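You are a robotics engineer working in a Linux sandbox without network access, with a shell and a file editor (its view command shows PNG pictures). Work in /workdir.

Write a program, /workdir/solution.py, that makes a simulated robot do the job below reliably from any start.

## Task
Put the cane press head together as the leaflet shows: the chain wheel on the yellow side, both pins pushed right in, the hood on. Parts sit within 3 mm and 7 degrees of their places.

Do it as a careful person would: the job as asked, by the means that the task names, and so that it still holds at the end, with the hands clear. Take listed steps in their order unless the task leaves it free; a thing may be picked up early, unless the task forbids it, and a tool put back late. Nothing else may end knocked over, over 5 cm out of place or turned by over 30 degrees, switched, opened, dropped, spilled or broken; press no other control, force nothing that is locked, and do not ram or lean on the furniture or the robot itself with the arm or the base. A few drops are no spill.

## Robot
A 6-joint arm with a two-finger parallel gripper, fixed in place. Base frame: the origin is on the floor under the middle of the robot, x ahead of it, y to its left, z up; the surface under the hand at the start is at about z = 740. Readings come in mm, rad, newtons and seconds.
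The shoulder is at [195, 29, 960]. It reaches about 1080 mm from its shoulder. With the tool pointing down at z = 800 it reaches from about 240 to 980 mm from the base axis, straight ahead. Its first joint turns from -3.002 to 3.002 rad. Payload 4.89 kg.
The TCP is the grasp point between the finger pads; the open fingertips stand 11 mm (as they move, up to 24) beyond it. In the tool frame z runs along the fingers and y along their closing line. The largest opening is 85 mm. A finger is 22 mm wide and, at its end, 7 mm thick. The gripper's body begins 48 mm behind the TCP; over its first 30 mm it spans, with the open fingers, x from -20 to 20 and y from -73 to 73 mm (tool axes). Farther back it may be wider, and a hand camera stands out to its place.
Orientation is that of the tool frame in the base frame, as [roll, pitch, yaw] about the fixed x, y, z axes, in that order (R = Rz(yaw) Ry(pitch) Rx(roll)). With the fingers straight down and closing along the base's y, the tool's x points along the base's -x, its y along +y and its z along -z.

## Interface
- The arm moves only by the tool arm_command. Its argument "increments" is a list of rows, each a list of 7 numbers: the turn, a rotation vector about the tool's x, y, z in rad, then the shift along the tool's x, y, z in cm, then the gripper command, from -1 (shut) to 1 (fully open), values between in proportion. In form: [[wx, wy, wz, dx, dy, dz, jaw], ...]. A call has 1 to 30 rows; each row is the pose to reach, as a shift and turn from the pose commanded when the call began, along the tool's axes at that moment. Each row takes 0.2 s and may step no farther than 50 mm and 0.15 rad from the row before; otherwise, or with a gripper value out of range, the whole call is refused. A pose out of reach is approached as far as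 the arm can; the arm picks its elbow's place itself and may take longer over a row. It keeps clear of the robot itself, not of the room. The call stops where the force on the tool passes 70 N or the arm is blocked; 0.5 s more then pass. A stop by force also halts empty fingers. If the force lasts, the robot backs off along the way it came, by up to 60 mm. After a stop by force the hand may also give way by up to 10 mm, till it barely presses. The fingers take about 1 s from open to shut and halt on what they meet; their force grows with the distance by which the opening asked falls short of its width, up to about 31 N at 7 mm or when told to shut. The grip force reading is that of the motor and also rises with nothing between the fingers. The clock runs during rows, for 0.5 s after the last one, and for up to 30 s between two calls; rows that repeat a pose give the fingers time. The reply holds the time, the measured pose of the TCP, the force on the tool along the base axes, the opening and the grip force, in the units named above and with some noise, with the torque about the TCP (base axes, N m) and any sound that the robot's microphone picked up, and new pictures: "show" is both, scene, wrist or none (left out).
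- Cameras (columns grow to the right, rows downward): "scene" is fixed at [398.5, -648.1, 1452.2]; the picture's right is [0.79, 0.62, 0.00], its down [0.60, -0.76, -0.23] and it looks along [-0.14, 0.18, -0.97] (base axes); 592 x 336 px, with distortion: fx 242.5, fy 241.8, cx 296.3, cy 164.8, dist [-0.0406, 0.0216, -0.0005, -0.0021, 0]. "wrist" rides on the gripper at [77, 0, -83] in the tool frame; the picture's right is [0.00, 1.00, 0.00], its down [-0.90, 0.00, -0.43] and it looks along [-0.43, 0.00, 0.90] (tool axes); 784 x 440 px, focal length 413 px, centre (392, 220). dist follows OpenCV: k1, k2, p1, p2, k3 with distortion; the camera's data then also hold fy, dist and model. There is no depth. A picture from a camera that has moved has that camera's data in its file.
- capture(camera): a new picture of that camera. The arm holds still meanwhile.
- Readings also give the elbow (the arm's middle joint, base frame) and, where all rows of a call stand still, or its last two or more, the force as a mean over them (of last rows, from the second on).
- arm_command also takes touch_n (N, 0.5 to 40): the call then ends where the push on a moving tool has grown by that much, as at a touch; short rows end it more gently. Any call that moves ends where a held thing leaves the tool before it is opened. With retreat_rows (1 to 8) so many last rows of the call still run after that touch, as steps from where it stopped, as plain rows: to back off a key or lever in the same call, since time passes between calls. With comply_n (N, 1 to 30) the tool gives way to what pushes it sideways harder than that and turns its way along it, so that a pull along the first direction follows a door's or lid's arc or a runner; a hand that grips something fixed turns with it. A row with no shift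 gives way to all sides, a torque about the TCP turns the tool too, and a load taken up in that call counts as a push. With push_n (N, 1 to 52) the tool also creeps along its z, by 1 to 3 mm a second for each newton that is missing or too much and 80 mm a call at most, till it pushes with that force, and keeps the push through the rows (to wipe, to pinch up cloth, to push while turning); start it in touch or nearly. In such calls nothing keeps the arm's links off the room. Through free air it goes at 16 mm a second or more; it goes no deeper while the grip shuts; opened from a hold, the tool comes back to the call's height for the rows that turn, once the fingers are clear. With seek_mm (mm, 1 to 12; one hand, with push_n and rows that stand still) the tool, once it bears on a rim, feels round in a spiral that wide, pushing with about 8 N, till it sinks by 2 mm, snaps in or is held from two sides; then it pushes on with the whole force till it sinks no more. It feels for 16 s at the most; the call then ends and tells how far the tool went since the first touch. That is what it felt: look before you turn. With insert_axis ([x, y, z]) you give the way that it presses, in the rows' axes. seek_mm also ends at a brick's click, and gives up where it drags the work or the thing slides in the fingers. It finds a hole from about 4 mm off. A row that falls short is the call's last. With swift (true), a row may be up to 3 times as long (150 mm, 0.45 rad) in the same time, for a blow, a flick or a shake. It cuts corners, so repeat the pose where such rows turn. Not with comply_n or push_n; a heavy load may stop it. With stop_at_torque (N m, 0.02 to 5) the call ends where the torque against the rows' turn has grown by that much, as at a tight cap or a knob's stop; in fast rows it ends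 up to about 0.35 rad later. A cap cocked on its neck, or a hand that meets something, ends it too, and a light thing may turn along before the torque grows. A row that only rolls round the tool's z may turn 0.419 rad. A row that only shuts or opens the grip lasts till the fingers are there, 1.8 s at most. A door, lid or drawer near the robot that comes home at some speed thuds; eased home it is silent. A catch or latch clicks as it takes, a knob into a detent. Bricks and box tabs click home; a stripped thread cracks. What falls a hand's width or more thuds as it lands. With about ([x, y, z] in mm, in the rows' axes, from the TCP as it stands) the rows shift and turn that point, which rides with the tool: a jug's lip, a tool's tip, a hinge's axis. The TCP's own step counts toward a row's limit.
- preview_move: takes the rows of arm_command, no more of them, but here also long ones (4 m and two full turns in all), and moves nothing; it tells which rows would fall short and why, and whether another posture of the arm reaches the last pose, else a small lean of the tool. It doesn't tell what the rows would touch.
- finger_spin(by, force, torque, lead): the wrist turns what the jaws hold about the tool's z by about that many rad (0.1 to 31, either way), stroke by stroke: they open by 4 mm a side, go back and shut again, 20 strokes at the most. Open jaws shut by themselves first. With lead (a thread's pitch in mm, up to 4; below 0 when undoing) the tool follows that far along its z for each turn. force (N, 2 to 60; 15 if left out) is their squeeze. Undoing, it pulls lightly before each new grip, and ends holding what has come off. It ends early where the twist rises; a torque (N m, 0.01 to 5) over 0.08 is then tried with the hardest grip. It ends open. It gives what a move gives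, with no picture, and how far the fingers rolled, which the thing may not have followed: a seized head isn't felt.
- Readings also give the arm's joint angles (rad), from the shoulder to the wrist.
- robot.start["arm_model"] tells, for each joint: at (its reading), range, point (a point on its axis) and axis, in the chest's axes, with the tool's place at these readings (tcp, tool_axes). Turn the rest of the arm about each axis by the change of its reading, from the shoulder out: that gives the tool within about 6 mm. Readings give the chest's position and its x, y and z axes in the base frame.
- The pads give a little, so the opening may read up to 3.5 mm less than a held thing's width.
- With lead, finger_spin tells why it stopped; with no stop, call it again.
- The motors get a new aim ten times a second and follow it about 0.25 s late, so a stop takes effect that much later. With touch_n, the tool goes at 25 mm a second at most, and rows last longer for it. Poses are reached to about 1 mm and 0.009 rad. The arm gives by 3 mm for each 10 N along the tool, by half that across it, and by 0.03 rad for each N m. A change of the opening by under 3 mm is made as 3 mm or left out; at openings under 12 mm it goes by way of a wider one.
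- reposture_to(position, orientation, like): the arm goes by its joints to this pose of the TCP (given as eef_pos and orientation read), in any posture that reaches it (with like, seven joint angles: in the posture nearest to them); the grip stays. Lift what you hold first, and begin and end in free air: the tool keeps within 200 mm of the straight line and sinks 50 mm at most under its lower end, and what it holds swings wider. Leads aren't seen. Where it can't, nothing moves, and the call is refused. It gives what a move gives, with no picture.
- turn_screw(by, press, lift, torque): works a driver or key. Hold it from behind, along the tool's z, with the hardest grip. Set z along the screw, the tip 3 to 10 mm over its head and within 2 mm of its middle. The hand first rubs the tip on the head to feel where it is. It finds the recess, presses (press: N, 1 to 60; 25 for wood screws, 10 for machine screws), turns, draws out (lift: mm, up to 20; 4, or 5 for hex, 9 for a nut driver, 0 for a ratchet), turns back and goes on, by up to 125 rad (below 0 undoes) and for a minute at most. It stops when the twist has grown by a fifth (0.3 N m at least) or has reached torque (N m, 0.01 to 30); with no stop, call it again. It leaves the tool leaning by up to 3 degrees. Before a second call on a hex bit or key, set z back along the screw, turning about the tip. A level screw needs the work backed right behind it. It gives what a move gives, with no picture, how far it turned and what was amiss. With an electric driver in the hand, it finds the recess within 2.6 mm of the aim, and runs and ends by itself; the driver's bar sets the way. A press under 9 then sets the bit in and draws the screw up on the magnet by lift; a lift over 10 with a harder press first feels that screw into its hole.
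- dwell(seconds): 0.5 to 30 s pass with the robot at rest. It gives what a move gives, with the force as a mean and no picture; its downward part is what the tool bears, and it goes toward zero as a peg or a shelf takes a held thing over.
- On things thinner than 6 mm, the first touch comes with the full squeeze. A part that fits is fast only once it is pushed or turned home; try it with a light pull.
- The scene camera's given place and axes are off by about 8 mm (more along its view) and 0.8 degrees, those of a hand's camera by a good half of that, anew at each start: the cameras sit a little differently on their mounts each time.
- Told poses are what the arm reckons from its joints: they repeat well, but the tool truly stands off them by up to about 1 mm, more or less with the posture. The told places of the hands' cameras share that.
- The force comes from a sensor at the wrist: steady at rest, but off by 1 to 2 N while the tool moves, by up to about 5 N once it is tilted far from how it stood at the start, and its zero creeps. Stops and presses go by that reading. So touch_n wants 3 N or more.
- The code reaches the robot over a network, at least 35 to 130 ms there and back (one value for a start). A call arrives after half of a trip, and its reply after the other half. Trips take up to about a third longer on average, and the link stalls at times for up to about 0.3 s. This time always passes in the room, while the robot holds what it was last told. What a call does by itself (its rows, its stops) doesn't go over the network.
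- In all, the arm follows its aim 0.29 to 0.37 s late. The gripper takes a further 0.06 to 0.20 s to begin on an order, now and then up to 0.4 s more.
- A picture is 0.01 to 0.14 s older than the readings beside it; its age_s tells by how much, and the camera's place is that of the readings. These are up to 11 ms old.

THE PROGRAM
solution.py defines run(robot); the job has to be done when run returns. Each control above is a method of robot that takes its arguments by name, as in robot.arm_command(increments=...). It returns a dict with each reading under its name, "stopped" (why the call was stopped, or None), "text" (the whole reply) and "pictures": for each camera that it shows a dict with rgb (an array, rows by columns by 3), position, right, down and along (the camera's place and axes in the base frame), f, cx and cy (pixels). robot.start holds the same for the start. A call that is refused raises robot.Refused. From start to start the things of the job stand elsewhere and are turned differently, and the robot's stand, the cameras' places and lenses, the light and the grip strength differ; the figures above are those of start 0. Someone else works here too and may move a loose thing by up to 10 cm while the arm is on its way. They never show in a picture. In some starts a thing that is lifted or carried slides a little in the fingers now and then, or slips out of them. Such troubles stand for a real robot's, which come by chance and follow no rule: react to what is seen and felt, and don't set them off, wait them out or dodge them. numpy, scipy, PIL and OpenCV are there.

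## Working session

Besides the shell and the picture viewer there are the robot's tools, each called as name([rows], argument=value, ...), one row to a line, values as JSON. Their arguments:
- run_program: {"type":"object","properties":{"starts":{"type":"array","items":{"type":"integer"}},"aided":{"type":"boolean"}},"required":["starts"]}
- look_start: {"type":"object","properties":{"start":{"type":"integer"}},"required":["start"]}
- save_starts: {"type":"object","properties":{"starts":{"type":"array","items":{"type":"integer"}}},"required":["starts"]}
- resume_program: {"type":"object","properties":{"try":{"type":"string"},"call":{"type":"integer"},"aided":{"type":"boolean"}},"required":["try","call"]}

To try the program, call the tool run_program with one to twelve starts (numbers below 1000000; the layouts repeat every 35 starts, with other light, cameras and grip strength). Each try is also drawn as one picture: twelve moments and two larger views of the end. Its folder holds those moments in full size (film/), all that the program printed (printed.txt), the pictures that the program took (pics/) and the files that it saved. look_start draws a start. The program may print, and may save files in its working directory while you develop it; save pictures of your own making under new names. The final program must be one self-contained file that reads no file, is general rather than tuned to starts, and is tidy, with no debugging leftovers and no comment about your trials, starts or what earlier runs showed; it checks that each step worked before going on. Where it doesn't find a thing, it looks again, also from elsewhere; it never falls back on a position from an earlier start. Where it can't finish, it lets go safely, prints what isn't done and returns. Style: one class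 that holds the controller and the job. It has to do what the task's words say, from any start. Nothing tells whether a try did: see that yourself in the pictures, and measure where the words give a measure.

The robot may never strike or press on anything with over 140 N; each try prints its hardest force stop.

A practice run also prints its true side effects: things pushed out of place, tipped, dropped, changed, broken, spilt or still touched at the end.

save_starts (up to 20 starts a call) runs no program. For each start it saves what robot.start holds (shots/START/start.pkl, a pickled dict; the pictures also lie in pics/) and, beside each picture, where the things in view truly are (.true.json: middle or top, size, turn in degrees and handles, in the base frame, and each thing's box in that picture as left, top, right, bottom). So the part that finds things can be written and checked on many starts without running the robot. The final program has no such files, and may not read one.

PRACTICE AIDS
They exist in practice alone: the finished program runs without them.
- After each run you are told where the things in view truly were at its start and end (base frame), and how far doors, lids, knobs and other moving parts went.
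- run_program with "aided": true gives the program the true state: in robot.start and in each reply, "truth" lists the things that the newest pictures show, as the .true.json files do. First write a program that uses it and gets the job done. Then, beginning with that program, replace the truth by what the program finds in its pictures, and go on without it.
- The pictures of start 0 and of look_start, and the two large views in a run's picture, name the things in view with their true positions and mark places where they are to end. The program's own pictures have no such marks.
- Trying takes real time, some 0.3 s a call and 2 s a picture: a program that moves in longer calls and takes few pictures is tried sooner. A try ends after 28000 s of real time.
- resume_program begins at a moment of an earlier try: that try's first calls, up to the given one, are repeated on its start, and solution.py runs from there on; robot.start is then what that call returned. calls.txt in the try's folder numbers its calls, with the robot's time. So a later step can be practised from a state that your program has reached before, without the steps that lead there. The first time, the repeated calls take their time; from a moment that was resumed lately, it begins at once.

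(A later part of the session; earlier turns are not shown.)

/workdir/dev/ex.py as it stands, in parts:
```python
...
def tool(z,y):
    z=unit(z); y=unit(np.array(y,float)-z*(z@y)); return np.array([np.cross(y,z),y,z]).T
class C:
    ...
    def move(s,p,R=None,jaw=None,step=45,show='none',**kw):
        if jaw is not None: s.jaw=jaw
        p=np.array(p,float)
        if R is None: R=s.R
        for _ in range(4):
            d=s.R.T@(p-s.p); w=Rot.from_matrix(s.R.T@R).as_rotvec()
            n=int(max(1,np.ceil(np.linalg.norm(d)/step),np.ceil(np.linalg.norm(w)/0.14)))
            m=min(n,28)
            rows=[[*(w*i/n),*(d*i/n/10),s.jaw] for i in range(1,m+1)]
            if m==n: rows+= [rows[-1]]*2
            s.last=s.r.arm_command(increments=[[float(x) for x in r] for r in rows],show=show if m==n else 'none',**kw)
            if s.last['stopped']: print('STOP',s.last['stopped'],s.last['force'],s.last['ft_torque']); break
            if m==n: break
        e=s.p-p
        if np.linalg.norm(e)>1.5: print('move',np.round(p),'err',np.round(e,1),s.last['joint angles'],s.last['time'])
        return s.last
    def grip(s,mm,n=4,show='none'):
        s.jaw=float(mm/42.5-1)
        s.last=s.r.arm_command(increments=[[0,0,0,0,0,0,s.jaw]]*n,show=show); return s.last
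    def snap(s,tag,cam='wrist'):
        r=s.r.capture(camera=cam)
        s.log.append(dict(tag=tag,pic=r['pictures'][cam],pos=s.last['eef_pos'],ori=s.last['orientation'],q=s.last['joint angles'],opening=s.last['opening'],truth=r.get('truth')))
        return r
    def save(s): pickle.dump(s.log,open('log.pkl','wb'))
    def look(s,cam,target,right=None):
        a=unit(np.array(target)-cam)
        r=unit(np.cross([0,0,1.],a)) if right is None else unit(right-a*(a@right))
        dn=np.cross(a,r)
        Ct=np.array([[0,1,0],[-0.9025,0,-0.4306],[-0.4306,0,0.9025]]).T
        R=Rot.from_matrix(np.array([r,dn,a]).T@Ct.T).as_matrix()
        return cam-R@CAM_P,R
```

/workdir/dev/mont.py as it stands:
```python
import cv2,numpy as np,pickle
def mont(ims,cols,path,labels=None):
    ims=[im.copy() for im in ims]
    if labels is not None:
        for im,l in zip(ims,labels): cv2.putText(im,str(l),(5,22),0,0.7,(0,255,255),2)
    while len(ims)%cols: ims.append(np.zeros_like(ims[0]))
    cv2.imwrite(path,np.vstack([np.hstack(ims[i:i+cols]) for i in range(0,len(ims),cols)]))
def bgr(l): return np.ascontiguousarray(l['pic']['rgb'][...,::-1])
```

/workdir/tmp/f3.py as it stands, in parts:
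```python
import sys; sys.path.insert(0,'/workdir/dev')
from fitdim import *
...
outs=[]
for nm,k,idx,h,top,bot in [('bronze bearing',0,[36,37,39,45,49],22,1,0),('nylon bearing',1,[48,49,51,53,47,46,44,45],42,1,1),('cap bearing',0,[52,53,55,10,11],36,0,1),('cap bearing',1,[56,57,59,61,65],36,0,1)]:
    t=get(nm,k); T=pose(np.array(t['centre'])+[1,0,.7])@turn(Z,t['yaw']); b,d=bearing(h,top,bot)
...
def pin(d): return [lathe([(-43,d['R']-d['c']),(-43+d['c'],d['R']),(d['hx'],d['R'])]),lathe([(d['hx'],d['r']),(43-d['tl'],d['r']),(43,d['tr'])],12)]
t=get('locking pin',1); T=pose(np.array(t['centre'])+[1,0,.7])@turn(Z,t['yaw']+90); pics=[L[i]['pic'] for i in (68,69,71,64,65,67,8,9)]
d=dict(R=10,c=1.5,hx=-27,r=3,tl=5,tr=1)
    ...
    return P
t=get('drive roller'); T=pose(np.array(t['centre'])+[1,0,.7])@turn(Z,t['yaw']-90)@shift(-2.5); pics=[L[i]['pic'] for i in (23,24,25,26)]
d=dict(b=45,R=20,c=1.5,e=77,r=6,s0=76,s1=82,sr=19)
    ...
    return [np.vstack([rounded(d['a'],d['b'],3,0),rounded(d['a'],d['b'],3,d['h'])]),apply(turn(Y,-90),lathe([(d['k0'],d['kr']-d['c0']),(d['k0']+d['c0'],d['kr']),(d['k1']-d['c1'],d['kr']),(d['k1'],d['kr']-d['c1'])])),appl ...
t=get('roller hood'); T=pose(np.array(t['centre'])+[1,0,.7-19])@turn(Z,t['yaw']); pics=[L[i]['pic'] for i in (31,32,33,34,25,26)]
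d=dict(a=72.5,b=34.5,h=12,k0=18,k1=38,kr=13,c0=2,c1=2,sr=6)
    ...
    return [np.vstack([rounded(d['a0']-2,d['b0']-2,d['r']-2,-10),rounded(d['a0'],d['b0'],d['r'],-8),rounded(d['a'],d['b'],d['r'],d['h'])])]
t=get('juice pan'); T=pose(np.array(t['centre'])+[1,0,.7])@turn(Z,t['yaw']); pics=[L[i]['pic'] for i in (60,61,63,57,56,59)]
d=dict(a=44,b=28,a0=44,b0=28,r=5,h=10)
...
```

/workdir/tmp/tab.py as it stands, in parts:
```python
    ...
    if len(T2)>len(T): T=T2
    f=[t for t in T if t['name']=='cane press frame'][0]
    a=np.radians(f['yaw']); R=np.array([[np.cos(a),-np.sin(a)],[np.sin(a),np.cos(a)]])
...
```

View /workdir/tmp/a.png

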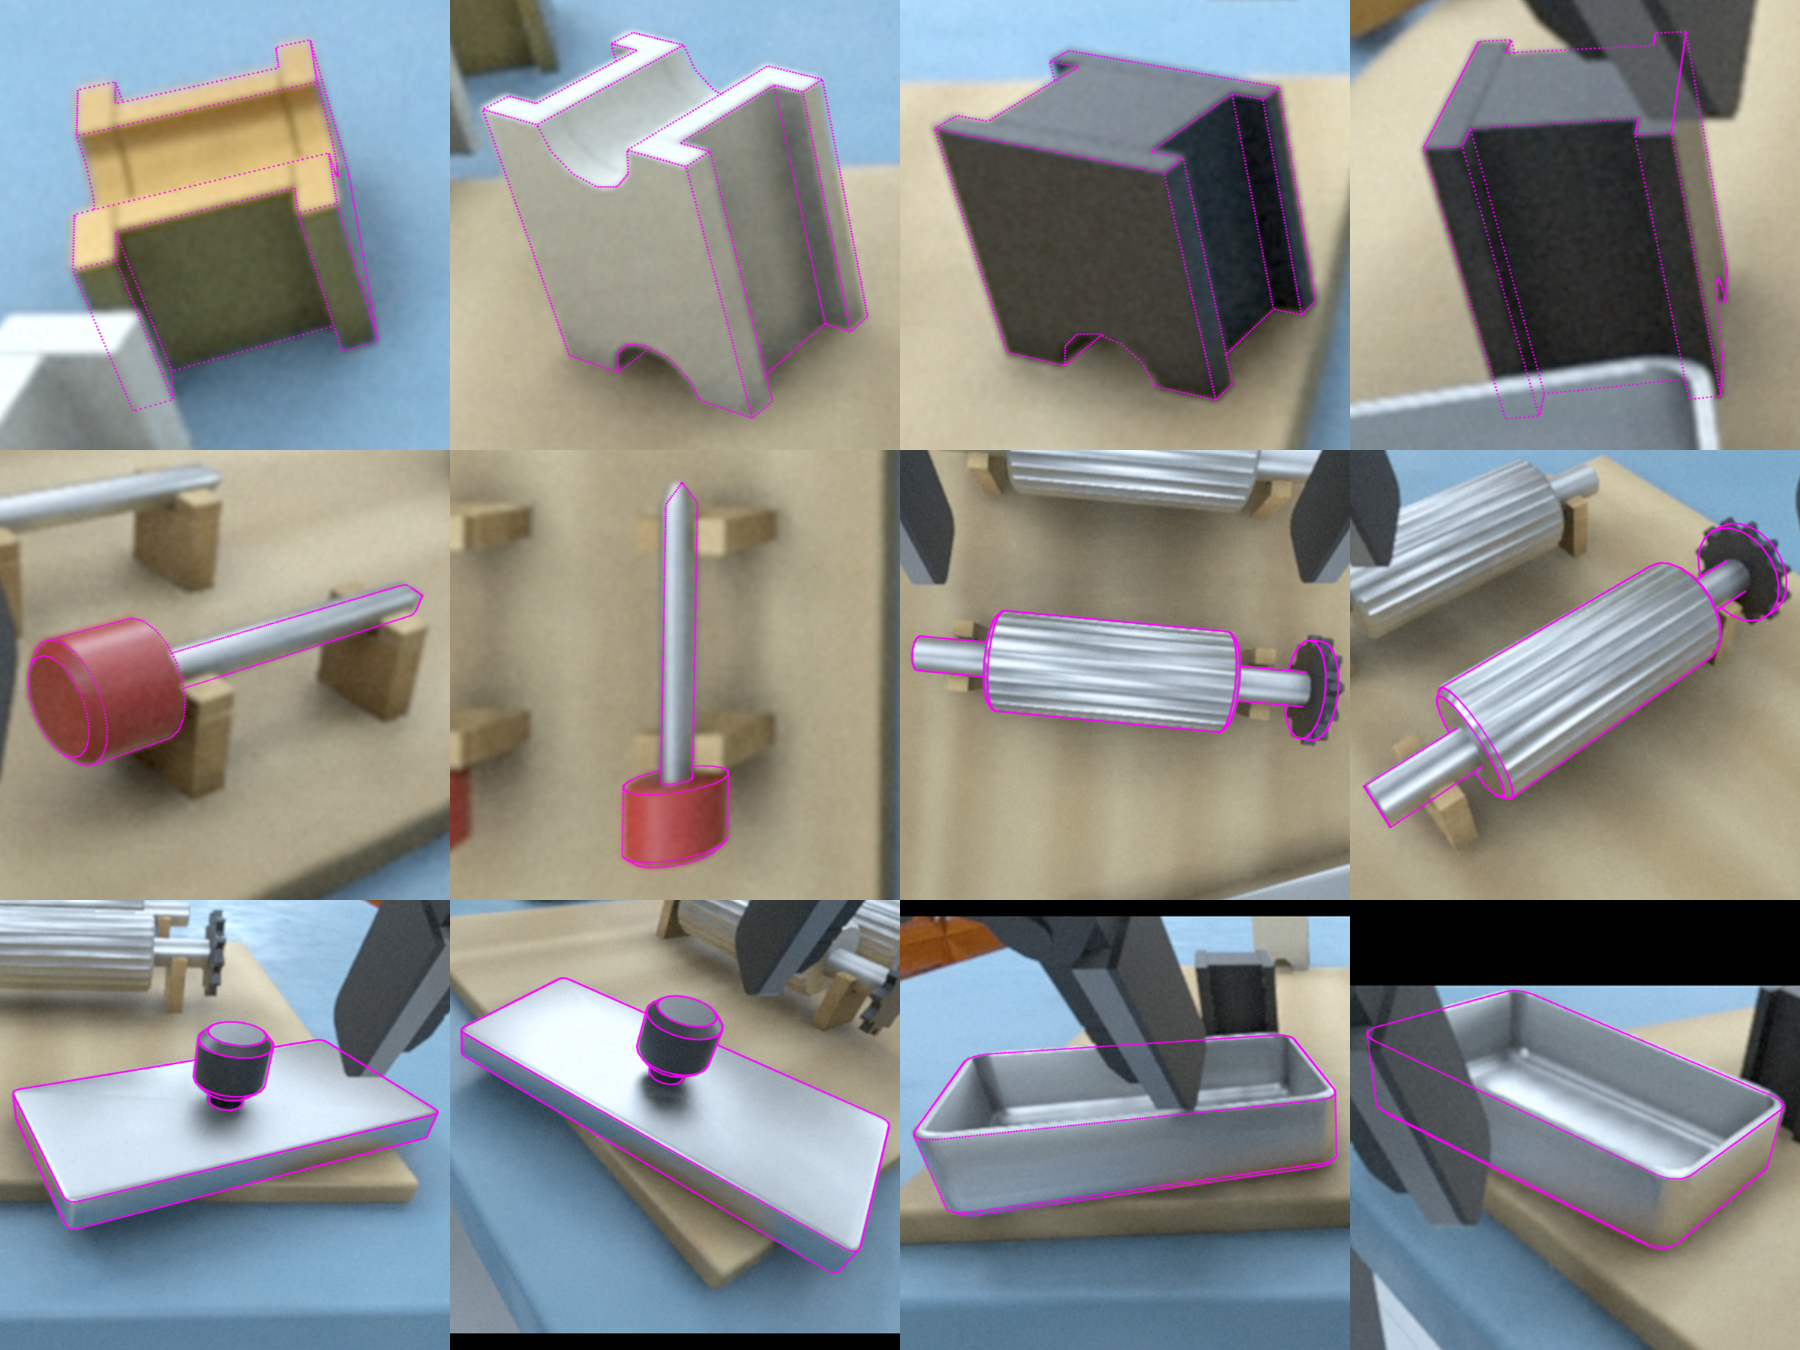

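```bash
cd /workdir; cat > solution.py <<'E'
import sys; sys.path.insert(0,'/workdir/dev')
from ex import *
def tip(o): return 11+np.sqrt(56.6**2-(o/2-5.4)**2)-42.8
def run(robot):
    c=C(robot); Z=np.array([0,0,1.])
    T=robot.start['truth']
    f=[t for t in T if t['name']=='cane press frame'][0]
    a=np.radians(f['yaw']); F=Rot.from_euler('z',a).as_matrix(); o=np.array([*f['centre'][:2],740.])+[-0.0,0,0]
    W=lambda *v:o+F@np.array(v,float)
    def hd(deg): return np.array([np.cos(np.radians(deg)),np.sin(np.radians(deg)),0])
    def down(y,cam=(-1,0,0)):
        R=tool(-Z,y)
        return R if R[:,0]@cam>0 else tool(-Z,-y)
    def rep(tag):
        r=c.last; print(tag,'t',r['time'],'p',np.round(F.T@(c.p-o),1),'F',np.round(F.T@r.get('mean force',r['force']),1),'Tq',r['ft_torque'],'open',r['opening'],r['finger_force'],r['stopped'],[l for l in r['text'].split('\n') if 'sound' in l or 'heard' in l])
    def state(name):
        r=c.snap('state '+name)
        for t in r['truth']:
            if t['name'] in (name,'cane press frame'): print('    ',t['name'],np.round(F.T@(np.array(t['centre'])-o),1),t['yaw']-f['yaw'],t['tilt'])
    def over(p,R,z=990):
        c.move([*c.p[:2],z]); 
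        R0=down(np.array([0,1.,0]))
        if np.linalg.norm(Rot.from_matrix(c.R.T@R).as_rotvec())>2.4: c.move([*((c.p+p)/2)[:2],z],R0)
        c.move([*p[:2],z],R)
    def pick(p,R,w,name):
        c.jaw=(w+18)/42.5-1
        over(p,R); c.move(p+40*Z,R); c.snap('pre '+name); c.move(p,R,touch_n=8); rep('at '+name)
        c.grip(0,3); rep('grip'); c.move(p+40*Z,R,step=15); rep('lift'); c.snap('held '+name)
    def place(p,R,w,name,h=60,**kw):
        over(p,R); c.move(p+h*Z,R); c.move(p+h*Z,R); rep('above'); c.snap('above '+name)
        c.move(p,R,touch_n=8,**kw); rep('down '+name); c.snap('down '+name)
        c.grip(w+8,3); rep('open'); c.move([*c.p[:2],990],R); state(name)
    def get(n): return [t for t in T if t['name']==n]
    t=get('juice pan')[0]; R=down(hd(t['yaw']+90)); pick(np.array(t['centre'])+Z*(10-12+tip(56))+R[:,0]*11,R,56,'juice pan')
    R=down(F[:,1],F[:,0]); place(W(11,0,32-12+tip(56)-1),R,56,'juice pan',h=70)
    def bearings(n,h,z):
        for t,s in zip(get(n),(1,-1)):
            R=down(hd(t['yaw'])); pick(np.array(t['centre'])+Z*(h/2-9+tip(26)),R,26,n)
            zz=max(121,z+h-9+tip(26)-1)
            R=down(F[:,0]); place(W(60*s,0,zz),R,26,n,h=166+h-9+tip(26)+8-zz)
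    bearings('bronze bearing',22,38)
    t=get('drive roller')[0]; ax=hd(t['yaw']-90); R=down(hd(t['yaw']),ax); pick(np.array(t['centre'])+ax*(11-2.5)+Z*8,R,40,'drive roller')
    R=down(F[:,1],F[:,0]); place(W(11,0,60+8-2),R,40,'drive roller',h=125)
    bearings('nylon bearing',42,60)
    t=get('plain roller')[0]; R=down(hd(t['yaw']),ax); pick(np.array(t['centre'])+Z*8,R,40,'plain roller')
    R=down(F[:,1],F[:,0]); place(W(0,0,102+8-2),R,40,'plain roller',h=85)
    bearings('cap bearing',36,102)
    for t,s in zip(get('locking pin'),(1,-1)):
        ax=hd(t['yaw']+90); R=down(hd(t['yaw'])); pick(np.array(t['centre'])-ax*38+Z*14,R,20,'locking pin')
        R=down(F[:,0]); p=W(60*s,-30-11-70-8,143+14); over(p,R,z=940); c.move(p,R); c.move(p,R); c.snap('pin before')
        for k in range(4):
            c.move(p+F[:,1]*20*(k+1),R,touch_n=12); rep('pin in'); c.snap('pin in')
            if c.last['stopped']: break
        c.grip(34,3); c.move([*c.p[:2],990],R); state('locking pin')
    t=get('roller hood')[0]; R=down(hd(t['yaw'])); pick(np.array(t['centre'])+Z*(19-18+tip(26)),R,26,'roller hood')
    R=down(F[:,0]); place(W(0,0,166+28-18+tip(26)-4),R,26,'roller hood',h=25)
    p,R=c.look(W(130,-220,260),W(0,0,90)); c.move(p,R); c.snap('end')
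    c.save()
E
```

```text
(no output)
```

run_program(starts=[17], aided=true)

```text
start 17: the program ran to its end; ended at 353 s after 232 calls; force stops 0; side effects: none; picture: runs/007_start17/film.png
truly, at the start (base frame, mm): cane press frame middle [656.0, -190.0, 823.0], turned -87.0 degrees; bronze bearing middle [841.0, 189.0, 751.0], turned -173.0 degrees; bronze bearing middle [664.0, 45.0, 761.0], turned -26.0 degrees; nylon bearing middle [776.0, -136.0, 761.0], turned 17.0 degrees; nylon bearing middle [649.0, 240.0, 771.0], turned -26.0 degrees; cap bearing middle [708.0, 136.0, 768.0], turned 74.0 degrees; cap bearing middle [806.0, 129.0, 758.0], turned -42.0 degrees; juice pan middle [519.0, -161.0, 750.0], turned -126.0 degrees; locking pin middle [573.0, 71.0, 769.0], turned -84.0 degrees; locking pin middle [580.0, 11.0, 769.0], turned -84.0 degrees; drive roller middle [654.0, -464.0, 778.0], turned 0.0 degrees; plain roller middle [742.0, -462.0, 778.0], turned 0.0 degrees; roller hood middle [514.0, -424.0, 769.0], turned 84.0 degrees
truly, at the end (base frame, mm): cane press frame middle [656.0, -190.0, 823.0], turned -87.0 degrees; bronze bearing middle [659.0, -250.0, 789.0], turned -87.0 degrees; bronze bearing middle [653.0, -129.0, 789.0], turned -87.0 degrees; nylon bearing middle [659.0, -250.0, 821.0], turned 93.0 degrees; nylon bearing middle [653.0, -130.0, 821.0], turned -87.0 degrees; cap bearing middle [719.0, 41.0, 768.0], turned 72.0 degrees; cap bearing middle [653.0, -129.0, 860.0], turned -87.0 degrees; juice pan middle [656.0, -189.0, 763.0], turned -88.0 degrees; locking pin middle [654.0, -250.0, 882.0], turned -87.0 degrees; locking pin middle [649.0, -130.0, 882.0], turned -87.0 degrees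; drive roller middle [656.0, -193.0, 799.0], turned 3.0 degrees; plain roller middle [656.0, -190.0, 841.0], turned 3.0 degrees; roller hood middle [656.0, -189.0, 917.0], turned 93.0 degrees; cane roller board middle [642.0, -462.0, 759.0], turned -90.0 degrees
3: the force on the tool changed by as much as was asked; the commanded pose now lies on the row's line, as far along as the tool got []
     cane press frame [ 0.  0. 83.] 0.0 0
     locking pin [ 59.8  -5.1 142. ] 0.0 90
     locking pin [-205.8  -66.3   29. ] 3.0 90
at locking pin t 303.9 p [-202.3 -103.6   42.9] F [-0.5  0.  -0.1] Tq [-0.1, 0.01, 0.0] open 37.9 0.1 None []
grip t 305.8 p [-202.3 -103.6   43. ] F [-0.4 -0.1  0.1] Tq [-0.1, -0.02, -0.02] open 19.6 31.7 None []
lift t 307.4 p [-202.8 -103.5   83.1] F [-0.   0.1 -0.5] Tq [0.0, 0.04, 0.0] open 19.6 32.1 None []
pin in t 315.7 p [-59.3 -99.2 156.3] F [-0.5  0.1 -0.8] Tq [-0.09, 0.04, 0.01] open 19.6 31.6 None []
pin in t 317.7 p [-60.2 -79.2 156.8] F [ 0.4  0.2 -0.1] Tq [-0.06, 0.04, -0.06] open 19.6 32.1 None []
pin in t 319.7 p [-60.  -58.6 156.9] F [ 0.5 -0.1 -0.7] Tq [0.0, -0.05, -0.02] open 19.6 31.7 None []
move [ 614. -132.  897.] err [-2.8 -0.2 -0.1] [-0.473, 0.314, 0.0, 1.868, 2.176, 1.574, -0.527] 321.7
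pin in t 321.7 p [-60.  -41.8 156.9] F [ 0.1 -9.4  0.4] Tq [-0.06, 0.04, -0.12] open 19.6 32.0 None []
move [ 611. -132.  990.] err [2.2 0.2 0.7] [-0.475, 0.204, 0.0, 1.742, 1.953, 1.566, -0.527] 325.6
     cane press frame [ 0.  0. 83.] 0.0 0
     locking pin [ 59.8  -5.1 142. ] 0.0 90
     locking pin [-60.3  -3.9 142. ] 0.0 90
at roller hood t 334.4 p [ 225.8 -154.1   54.4] F [0.1 0.3 0.4] Tq [-0.01, 0.06, 0.0] open 44.0 0.1 None []
grip t 336.3 p [ 226.1 -153.6   53.6] F [-0.   0.1  0.6] Tq [-0.13, 0.05, -0.02] open 26.0 31.6 None []
lift t 337.9 p [ 226.5 -154.4   94.6] F [-0.4  0.3 -1.9] Tq [-0.08, 0.08, 0.0] open 26.0 31.7 None []
above t 345.0 p [  0.    0.  221.2] F [ 0.2  0.2 -1.6] Tq [0.03, 0.03, 0.01] open 26.0 32.3 None []
STOP stopped in row 3: the force on the tool changed by as much as was asked; the commanded pose now lies on the row's line, as far along as the tool got [0.3, 0.4, -0.6] [0.01, -0.01, -0.03]
move [ 656. -190.  936.] err [0.4 0.  5.1] [-0.525, 0.382, 0.0, 1.641, 2.025, 1.571, -0.576] 347.0
down roller hood t 347.0 p [  0.    0.4 201.4] F [-1.5 -1.4  7.7] Tq [0.01, -0.01, -0.03] open 26.0 31.7 stopped in row 3: the force on the tool changed by as much as was asked; the commanded pose now lies on the row's line, as far along as the tool got []
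open t 348.8 p [-1.000e-01  3.000e-01  2.014e+02] F [-0.6  0.1 -0.1] Tq [-0.09, 0.04, 0.01] open 34.0 0.1 None []
     cane press frame [ 0.  0. 83.] 0.0 0
     roller hood [-1.00e+00  1.00e-01  1.77e+02] 180.0 0
```

```bash
cd /workdir; grep -v '^move' runs/007_start17/printed.txt | cut -c1-190 | head -60
```

```text
at juice pan t 9.7 p [ -27.3 -141.7   27.9] F [-0.2  0.3 -0.1] Tq [-0.07, 0.07, 0.01] open 74.3 0.1 None []
grip t 11.6 p [ -27.2 -141.7   28.1] F [-0.3  0.3  0. ] Tq [-0.07, 0.08, 0.01] open 56.0 31.5 None []
lift t 13.2 p [ -28.3 -142.2   67.7] F [-0.2 -0.2 -1. ] Tq [-0.02, -0.04, 0.01] open 56.0 31.6 None []
above t 20.7 p [ 11.8   0.4 109.1] F [-0.1  0.1 -0.4] Tq [-0.04, 0.03, 0.03] open 56.0 31.4 None []
STOP stopped in row 4: the force on the tool changed by as much as was asked; the commanded pose now lies on the row's line, as far along as the tool got [0.2, 0.1, 0.3] [-0.08, 0.06, 0.02]
down juice pan t 24.6 p [10.5 -0.1 41.3] F [-0.4  0.3  2.5] Tq [-0.08, 0.06, 0.02] open 56.0 32.1 stopped in row 4: the force on the tool changed by as much as was asked; the commanded pose 
open t 26.7 p [10.5 -0.1 41.3] F [-0.2  0.   0.1] Tq [-0.06, 0.03, 0.02] open 64.0 0.3 None []
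     cane press frame [ 0.  0. 83.] 0.0 0
     juice pan [-1.   0.1 23. ] -1.0 0
at bronze bearing t 42.3 p [-368.8  203.9   37.2] F [-0.4  0.   0.2] Tq [-0.08, 0.02, 0.02] open 44.0 0.0 None []
grip t 44.0 p [-368.7  204.    37.5] F [-0.4  0.2  0.7] Tq [-0.06, 0.01, 0.0] open 25.6 31.8 None []
lift t 45.7 p [-368.6  204.8   77.6] F [-0.2 -0.1 -1.2] Tq [-0.05, 0.03, 0.01] open 25.6 31.6 None []
above t 53.5 p [ 60.1  -0.4 211. ] F [-0.1  0.2 -1.3] Tq [-0.06, 0.05, 0.01] open 25.6 31.6 None []
down bronze bearing t 58.4 p [ 6.000e+01 -1.000e-01  1.214e+02] F [-0.1 -3.4  0.1] Tq [-0.01, 0.07, -0.02] open 25.6 31.7 None []
open t 60.1 p [ 6.000e+01 -1.000e-01  1.214e+02] F [-0.1 -0.6  0.2] Tq [-0.02, 0.0, 0.01] open 34.4 0.0 None []
     cane press frame [ 0.  0. 83.] 0.0 0
     bronze bearing [60.1  0.9 49. ] -1.0 0
     bronze bearing [-234.3   20.3   21. ] 61.0 0
at bronze bearing t 71.0 p [-233.6   20.6   47.6] F [-0.   0.2  0.5] Tq [0.0, 0.03, 0.02] open 44.4 0.1 None []
grip t 72.9 p [-233.9   19.9   47.7] F [0.5 1.  1.7] Tq [0.09, 0.13, 0.01] open 25.6 31.2 None []
lift t 74.6 p [-234.5   20.3   86.9] F [-0.2  0.1 -1.5] Tq [-0.05, 0.03, -0.02] open 25.6 31.7 None []
above t 81.8 p [-59.8   0.7 211.3] F [-0.1  0.3 -0.9] Tq [-0.03, 0.04, 0.0] open 25.6 31.5 None []
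down bronze bearing t 86.6 p [-59.6   0.8 121.9] F [-0.6  4.9  0.4] Tq [-0.01, -0.05, -0.03] open 25.6 31.3 None []
open t 88.7 p [-59.7   0.7 121.9] F [ 0.   0.2 -0.1] Tq [0.03, -0.02, 0.0] open 34.4 0.1 None []
     cane press frame [ 0.  0. 83.] 0.0 0
     bronze bearing [60.1  0.9 49. ] -1.0 0
     bronze bearing [-61.    1.2  49. ] 1.0 0
at drive roller t 100.3 p [281.5 -16.9  46.1] F [-0.2  0.3  0.3] Tq [-0.02, 0.07, 0.01] open 58.4 0.1 None []
grip t 102.0 p [281.7 -16.7  46.2] F [-0.2  0.1  0.6] Tq [-0.18, 0.01, -0.02] open 39.2 31.3 None []
lift t 103.7 p [282.2 -16.6  85.9] F [-0.4 -0.1 -6. ] Tq [-0.07, 0.01, 0.0] open 39.2 30.8 None []
above t 111.0 p [ 10.3   0.3 190.4] F [-0.1  0.2 -5.9] Tq [-0.06, 0.02, 0.0] open 39.2 31.7 None []
down drive roller t 117.1 p [11.2 -0.1 67.6] F [-0.3  0.3 -4. ] Tq [-0.13, 0.01, 0.02] open 39.2 31.0 None []
open t 118.8 p [10.5 -1.3 66.6] F [-0.2  0.3 -0.2] Tq [-0.04, 0.07, 0.02] open 48.9 0.0 None []
     cane press frame [ 0.  0. 83.] 0.0 0
     drive roller [ 3.  -0.2 59. ] 90.0 90
at nylon bearing t 133.8 p [-48.1 122.7  56.9] F [ 0.2  0.4 -0.3] Tq [0.0, 0.01, 0.0] open 43.5 0.1 None []
grip t 135.7 p [-48.1 122.7  57. ] F [ 0.2  0.2 -0.2] Tq [0.03, 0.02, 0.0] open 25.6 31.4 None []
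lift t 137.4 p [-47.1 122.6  98.1] F [-0.4  0.1 -0.6] Tq [-0.04, 0.03, 0.0] open 25.6 31.8 None []
above t 145.0 p [ 60.3  -0.4 231.5] F [-0.   0.3 -0.2] Tq [-0.03, 0.06, 0.02] open 25.6 32.1 None []
STOP stopped in row 1: the force on the tool changed by as much as was asked; the commanded pose now lies on the row's line, as far along as the tool got [-2.5, 0.0, -0.3] [-0.02, 0.21, -0.0
down nylon bearing t 146.8 p [ 60.3  -0.3 217.4] F [-0.1 -2.5 -0.3] Tq [-0.02, 0.21, -0.02] open 25.6 32.0 stopped in row 1: the force on the tool changed by as much as was asked; the comman
open t 148.4 p [ 5.960e+01 -2.000e-01  2.174e+02] F [ 0.2 -0.1 -0.3] Tq [-0.03, 0.05, 0.01] open 34.0 0.2 None []
     cane press frame [ 0.  0. 83.] 0.0 0
     nylon bearing [60.1 -0.1 81. ] 181.0 0
     nylon bearing [-429.8   15.5   31. ] 61.0 0
at nylon bearing t 159.2 p [-430.3   15.5   67. ] F [ 0.   0.4 -0.2] Tq [0.0, 0.03, 0.01] open 44.0 0.0 None []
grip t 161.1 p [-429.5   15.1   67.1] F [-0.2  0.1  0.3] Tq [-0.01, 0.0, 0.02] open 25.6 32.0 None []
lift t 162.8 p [-430.3   16.1  106.8] F [-0.2  0.2 -0.7] Tq [-0.04, 0.05, 0.0] open 25.6 32.1 None []
above t 170.3 p [-59.9   0.5 231.4] F [-0.4  0.5 -0.2] Tq [-0.08, 0.04, 0.0] open 25.6 31.4 None []
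down nylon bearing t 175.9 p [-59.3   0.7 121.1] F [-1.   4.4  1.1] Tq [-0.04, -0.02, -0.02] open 25.6 32.4 None []
open t 177.9 p [-59.3   0.8 120.9] F [-0.4  0.1  0.3] Tq [-0.08, 0.04, 0.02] open 34.0 0.0 None []
     cane press frame [ 0.  0. 83.] 0.0 0
     nylon bearing [60.1 -0.1 81. ] 181.0 0
     nylon bearing [-60.1   0.1  81. ] -1.0 0
at plain roller t 189.5 p [276.2  71.9  46. ] F [-0.3  0.4  0.3] Tq [-0.06, 0.07, 0.01] open 58.0 0.0 None []
grip t 191.2 p [276.2  71.7  46.1] F [-0.3  0.3  0.4] Tq [-0.08, 0.06, 0.01] open 39.2 31.2 None []
lift t 192.9 p [275.6  71.4  84.8] F [-0.3  0.1 -5.3] Tq [-0.03, 0.03, -0.01] open 39.2 32.1 None []
above t 200.1 p [ -0.   -0.2 192.5] F [-0.   0.4 -5.6] Tq [0.02, 0.07, 0.02] open 39.2 31.1 None []
down plain roller t 204.7 p [  0.    0.5 109.2] F [ 0.   0.6 -4.5] Tq [-0.06, 0.09, 0.02] open 39.2 31.3 None []
open t 206.5 p [  0.3   0.8 108.3] F [-0.3  0.2 -0.4] Tq [-0.02, 0.01, 0.01] open 48.4 0.1 None []
```

```bash
cd /workdir; grep -v '^move' runs/007_start17/printed.txt | cut -c1-170 | sed -n '63,90p'; tail -3 runs/007_start17/calls.txt; ls -la --time-style=full-iso runs/007_start17/ | cut -c30-; python3 - <<'E'
import sys,glob; sys.path.insert(0,'dev')
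from mont import *
L=pickle.load(open('runs/007_start17/log.pkl','rb'))
print([(i,l['tag']) for i,l in enumerate(L)])
idx=[2,3,7,8,17,18,38,44,45,49,len(L)-4,len(L)-1]
mont([cv2.resize(bgr(L[i]),(588,330),interpolation=cv2.INTER_AREA) for i in idx],3,'tmp/a.png',[L[i]['tag'] for i in idx])
E
```

```text
at cap bearing t 218.6 p [-322.9   69.6   61.3] F [0.1 0.4 0.2] Tq [0.0, 0.06, 0.02] open 44.4 0.1 None []
grip t 220.6 p [-322.9   69.2   61.3] F [-0.1  0.2  0. ] Tq [-0.02, -0.02, 0.01] open 0.0 26.5 None []
lift t 222.3 p [-322.    68.8  101.4] F [-0.1  0.1 -0.3] Tq [-0.06, 0.02, -0.01] open 0.0 25.5 None []
above t 229.8 p [ 59.9   0.3 225.5] F [-0.1  0.5 -0. ] Tq [-0.01, 0.08, 0.0] open 0.0 25.5 None []
down cap bearing t 233.9 p [ 60.6   0.2 151.8] F [ 0.2  0.4 -0.1] Tq [0.01, 0.04, 0.01] open 0.0 26.2 None []
open t 235.9 p [ 60.6   0.2 151.8] F [ 0.   0.2 -0. ] Tq [-0.01, 0.03, 0.0] open 34.0 0.0 None []
     cane press frame [ 0.  0. 83.] 0.0 0
     cap bearing [-226.3   75.9   28. ] 159.0 0
     cap bearing [-310.7  166.5   18. ] 45.0 0
at cap bearing t 247.0 p [-310.8  166.5   51.2] F [-0.2  0.1  0. ] Tq [-0.02, 0.02, 0.02] open 44.0 0.0 None []
grip t 248.9 p [-310.8  166.5   51.3] F [-0.2  0.   0.2] Tq [-0.03, 0.04, 0.0] open 25.6 32.0 None []
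lift t 250.6 p [-310.8  166.    91.5] F [-0.1  0.3 -0.4] Tq [-0.02, 0.1, 0.01] open 25.6 32.2 None []
above t 257.6 p [-6.010e+01  2.000e-01  2.255e+02] F [-0.2  0.2 -0.1] Tq [-0.06, 0.04, 0.0] open 25.6 31.7 None []
down cap bearing t 261.7 p [-60.   -0.3 153.4] F [-0.   1.4  2.3] Tq [0.0, 0.07, -0.02] open 25.6 31.8 None []
open t 263.3 p [-59.3  -0.8 151.8] F [-0.1  0.7  0.6] Tq [-0.01, 0.08, 0.01] open 34.0 0.1 None []
     cane press frame [ 0.  0. 83.] 0.0 0
     cap bearing [-226.3   75.9   28. ] 159.0 0
     cap bearing [-61.1   0.2 120. ] 0.0 0
at locking pin t 273.6 p [-263.7 -106.9   42.9] F [-0.1  0.4  0. ] Tq [-0.01, 0.06, 0.0] open 37.9 0.0 None []
grip t 275.5 p [-263.3 -107.    43. ] F [1.2 0.3 0.1] Tq [-0.06, 0.02, -0.02] open 19.6 32.0 None []
lift t 277.2 p [-263.6 -107.1   82.9] F [ 0.1  0.1 -0.7] Tq [0.0, 0.09, -0.02] open 19.6 31.8 None []
pin in t 286.2 p [ 59.4 -98.2 157. ] F [-0.3  0.6 -0.6] Tq [-0.01, 0.11, 0.02] open 19.6 31.3 None []
pin in t 288.2 p [ 59.7 -79.3 156.6] F [-0.  -0.1 -0.3] Tq [0.0, 0.03, 0.0] open 19.6 31.5 None []
pin in t 290.2 p [ 60.3 -59.4 157.2] F [-0.2 -0.2 -0.8] Tq [-0.06, -0.02, 0.01] open 19.6 32.1 None []
STOP stopped in row 3: the force on the tool changed by as much as was asked; the commanded pose now lies on the row's line, as far along as the tool got [-0.9, -0.5, -0.
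pin in t 292.0 p [ 60.2 -43.4 156.7] F [ -1.9 -13.7   1.3] Tq [0.03, -0.01, 0.0] open 19.6 31.7 stopped in row 3: the force on the tool changed by as much as was asked; t
     cane press frame [ 0.  0. 83.] 0.0 0
     locking pin [ 59.8  -5.1 142. ] 0.0 90
230 350.4 s capture
231 352.7 s arm_command
232 352.8 s capture

4096 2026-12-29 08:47:52.020900802 +0000 .
4096 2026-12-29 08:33:16.056940140 +0000 ..
5128 1970-01-01 00:00:00.000000000 +0000 calls.txt
4096 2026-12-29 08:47:51.992900803 +0000 film
1763 1970-01-01 00:00:00.000000000 +0000 film.png
5676 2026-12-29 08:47:28.736901847 +0000 log.pkl
4096 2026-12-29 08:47:28.576638143 +0000 pics
1428 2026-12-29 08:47:23.368902088 +0000 printed.txt
3647 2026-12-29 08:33:16.062700186 +0000 solution.py
[(0, 'pre juice pan'), (1, 'held juice pan'), (2, 'above juice pan'), (3, 'down juice pan'), (4, 'state juice pan'), (5, 'pre bronze bearing'), (6, 'held bronze bearing'), (7, 'above bronze bearing'), (8, 'down bronze bearing'), (9, 'state bronze bearing'), (10, 'pre bronze bearing'), (11, 'held bronze bearing'), (12, 'above bronze bearing'), (13, 'down bronze bearing'), (14, 'state bronze bearing'), (15, 'pre drive roller'), (16, 'held drive roller'), (17, 'above drive roller'), (18, 'down drive roller'), (19, 'state drive roller'), (20, 'pre nylon bearing'), (21, 'held nylon bearing'), (22, 'above nylon bearing'), (23, 'down nylon bearing'), (24, 'state nylon bearing'), (25, 'pre nylon bearing'), (26, 'held nylon bearing'), (27, 'above nylon bearing'), (28, 'down nylon bearing'), (29, 'state nylon bearing'), (30, 'pre plain roller'), (31, 'held plain roller'), (32, 'above plain roller'), (33, 'down plain roller'), (34, 'state plain roller'), (35, 'pre cap bearing'), (36, 'held cap bearing'), (37, 'above cap bearing'), (38, 'down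 cap bearing'), (39, 'state cap bearing'), (40, 'pre cap bearing'), (41, 'held cap bearing'), (42, 'above cap bearing'), (43, 'down cap bearing'), (44, 'state cap bearing'), (45, 'pre locking pin'), (46, 'held locking pin'), (47, 'pin before'), (48, 'pin in'), (49, 'pin in'), (50, 'pin in'), (51, 'pin in'), (52, 'state locking pin'), (53, 'pre locking pin'), (54, 'held locking pin'), (55, 'pin before'), (56, 'pin in'), (57, 'pin in'), (58, 'pin in'), (59, 'pin in'), (60, 'state locking pin'), (61, 'pre roller hood'), (62, 'held roller hood'), (63, 'above roller hood'), (64, 'down roller hood'), (65, 'state roller hood'), (66, 'end')]
```

View /workdir/tmp/a.png

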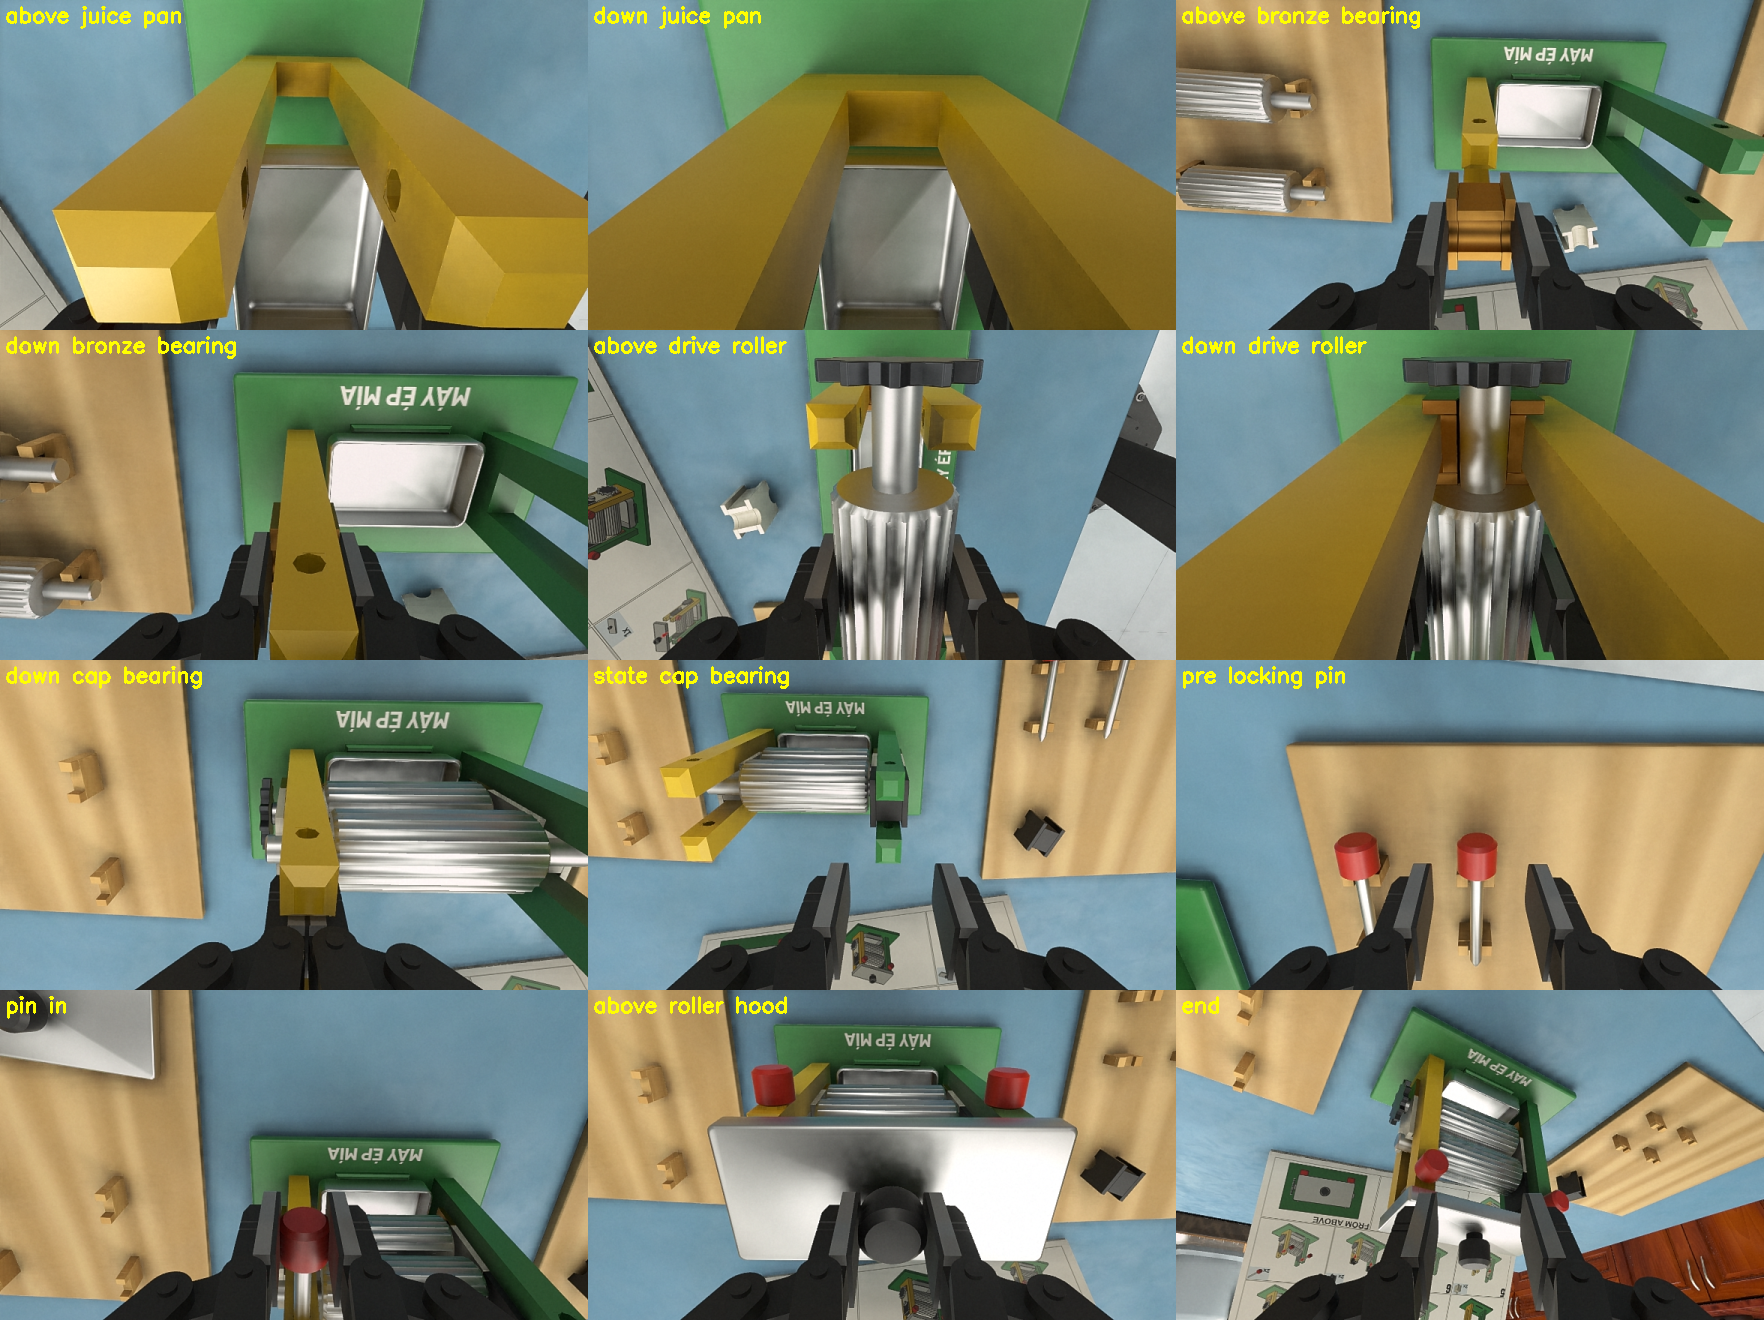

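save_starts(starts=[35,36,37,38,39,42,43,46,47,48,51,52,54,55,57,58,61,62,63,66])

```text
shots/35: start.pkl, pics/000_scene.true.json, pics/000_wrist.true.json
shots/36: start.pkl, pics/000_scene.true.json, pics/000_wrist.true.json
shots/37: start.pkl, pics/000_scene.true.json, pics/000_wrist.true.json
shots/38: start.pkl, pics/000_scene.true.json, pics/000_wrist.true.json
shots/39: start.pkl, pics/000_scene.true.json, pics/000_wrist.true.json
shots/42: start.pkl, pics/000_scene.true.json, pics/000_wrist.true.json
shots/43: start.pkl, pics/000_scene.true.json, pics/000_wrist.true.json
shots/46: start.pkl, pics/000_scene.true.json, pics/000_wrist.true.json
shots/47: start.pkl, pics/000_scene.true.json, pics/000_wrist.true.json
shots/48: start.pkl, pics/000_scene.true.json, pics/000_wrist.true.json
shots/51: start.pkl, pics/000_scene.true.json, pics/000_wrist.true.json
shots/52: start.pkl, pics/000_scene.true.json, pics/000_wrist.true.json
shots/54: start.pkl, pics/000_scene.true.json, pics/000_wrist.true.json
shots/55: start.pkl, pics/000_scene.true.json, pics/000_wrist.true.json
shots/57: start.pkl, pics/000_scene.true.json, pics/000_wrist.true.json
shots/58: start.pkl, pics/000_scene.true.json, pics/000_wrist.true.json
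shots/61: start.pkl, pics/000_scene.true.json, pics/000_wrist.true.json
shots/62: start.pkl, pics/000_scene.true.json, pics/000_wrist.true.json
shots/63: start.pkl, pics/000_scene.true.json, pics/000_wrist.true.json
shots/66: start.pkl, pics/000_scene.true.json, pics/000_wrist.true.json
```

save_starts(starts=[70,71,72,73,74,77,78,79,81,82,83,86,87,89,90,92,93,97,98,103])

```text
shots/70: start.pkl, pics/000_scene.true.json, pics/000_wrist.true.json
shots/71: start.pkl, pics/000_scene.true.json, pics/000_wrist.true.json
shots/72: start.pkl, pics/000_scene.true.json, pics/000_wrist.true.json
shots/73: start.pkl, pics/000_scene.true.json, pics/000_wrist.true.json
shots/74: start.pkl, pics/000_scene.true.json, pics/000_wrist.true.json
shots/77: start.pkl, pics/000_scene.true.json, pics/000_wrist.true.json
shots/78: start.pkl, pics/000_scene.true.json, pics/000_wrist.true.json
shots/79: start.pkl, pics/000_scene.true.json, pics/000_wrist.true.json
shots/81: start.pkl, pics/000_scene.true.json, pics/000_wrist.true.json
shots/82: start.pkl, pics/000_scene.true.json, pics/000_wrist.true.json
shots/83: start.pkl, pics/000_scene.true.json, pics/000_wrist.true.json
shots/86: start.pkl, pics/000_scene.true.json, pics/000_wrist.true.json
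shots/87: start.pkl, pics/000_scene.true.json, pics/000_wrist.true.json
shots/89: start.pkl, pics/000_scene.true.json, pics/000_wrist.true.json
shots/90: start.pkl, pics/000_scene.true.json, pics/000_wrist.true.json
shots/92: start.pkl, pics/000_scene.true.json, pics/000_wrist.true.json
shots/93: start.pkl, pics/000_scene.true.json, pics/000_wrist.true.json
shots/97: start.pkl, pics/000_scene.true.json, pics/000_wrist.true.json
shots/98: start.pkl, pics/000_scene.true.json, pics/000_wrist.true.json
shots/103: start.pkl, pics/000_scene.true.json, pics/000_wrist.true.json
```

```bash
cd /workdir; for r in 005_start2 006_start0; do stat -c '%y' runs/$r/solution.py runs/$r/film; done; python3 - <<'E'
import sys,glob,json; sys.path.insert(0,'dev')
from mont import *
ims=[];lab=[]
for s in [35,36,37,38,39,42,43,46,47,48,51,52,54,55,57,58,61,62,63,66,70,71,72,73,74,77,78,79,81,82]:
    ims.append(cv2.resize(cv2.imread(f'shots/{s}/pics/000_wrist.png'),(366,205),interpolation=cv2.INTER_AREA)); lab.append(s)
mont(ims,5,'tmp/a.png',lab)
import os
print({(d['f'],d['cx'],d['cy'],'dist' in d) for d in (json.load(open(f'shots/{s}/pics/000_wrist.json')) for s in os.listdir('shots'))})
for s in range(35):
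    for t in json.load(open(f'shots/{s}/pics/000_scene.true.json'))['things']:
        if 'bearing' in t['name'] and 'board' not in t['name'] and t['tilt']>45: print(s,t['name'],t['foot_top_z'],t['tilt'],t['centre'],end='; ')
E
```

```text
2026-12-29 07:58:07.387424075 +0000
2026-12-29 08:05:02.329016204 +0000
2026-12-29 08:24:44.585254628 +0000
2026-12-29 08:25:58.724959780 +0000
{(413.1, 392.0, 220.0, False)}
3 nylon bearing [740.0, 776.0] 98 [886.0, -247.0, 758.0]; 4 nylon bearing [740.0, 766.0] 90 [453.0, 531.0, 753.0]; 9 nylon bearing [740.0, 766.0] 90 [932.0, -283.0, 753.0]; 13 nylon bearing [740.0, 766.0] 90 [611.0, -522.0, 753.0]; 15 nylon bearing [740.0, 774.0] 90 [981.0, -77.0, 757.0]; 24 cap bearing [740.0, 774.0] 90 [962.0, -186.0, 757.0]; 27 cap bearing [740.0, 766.0] 90 [394.0, -407.0, 753.0]; 27 cap bearing [740.0, 774.0] 90 [354.0, -451.0, 757.0]; 28 cap bearing [740.0, 766.0] 90 [540.0, 729.0, 753.0]; 30 nylon bearing [740.0, 766.0] 90 [877.0, -24.0, 753.0]; 30 cap bearing [740.0, 774.0] 90 [706.0, 107.0, 757.0]; 34 nylon bearing [740.0, 766.0] 90 [570.0, -324.0, 753.0]; 34 nylon bearing [740.0, 774.0] 90 [743.0, -492.0, 757.0]; 
```

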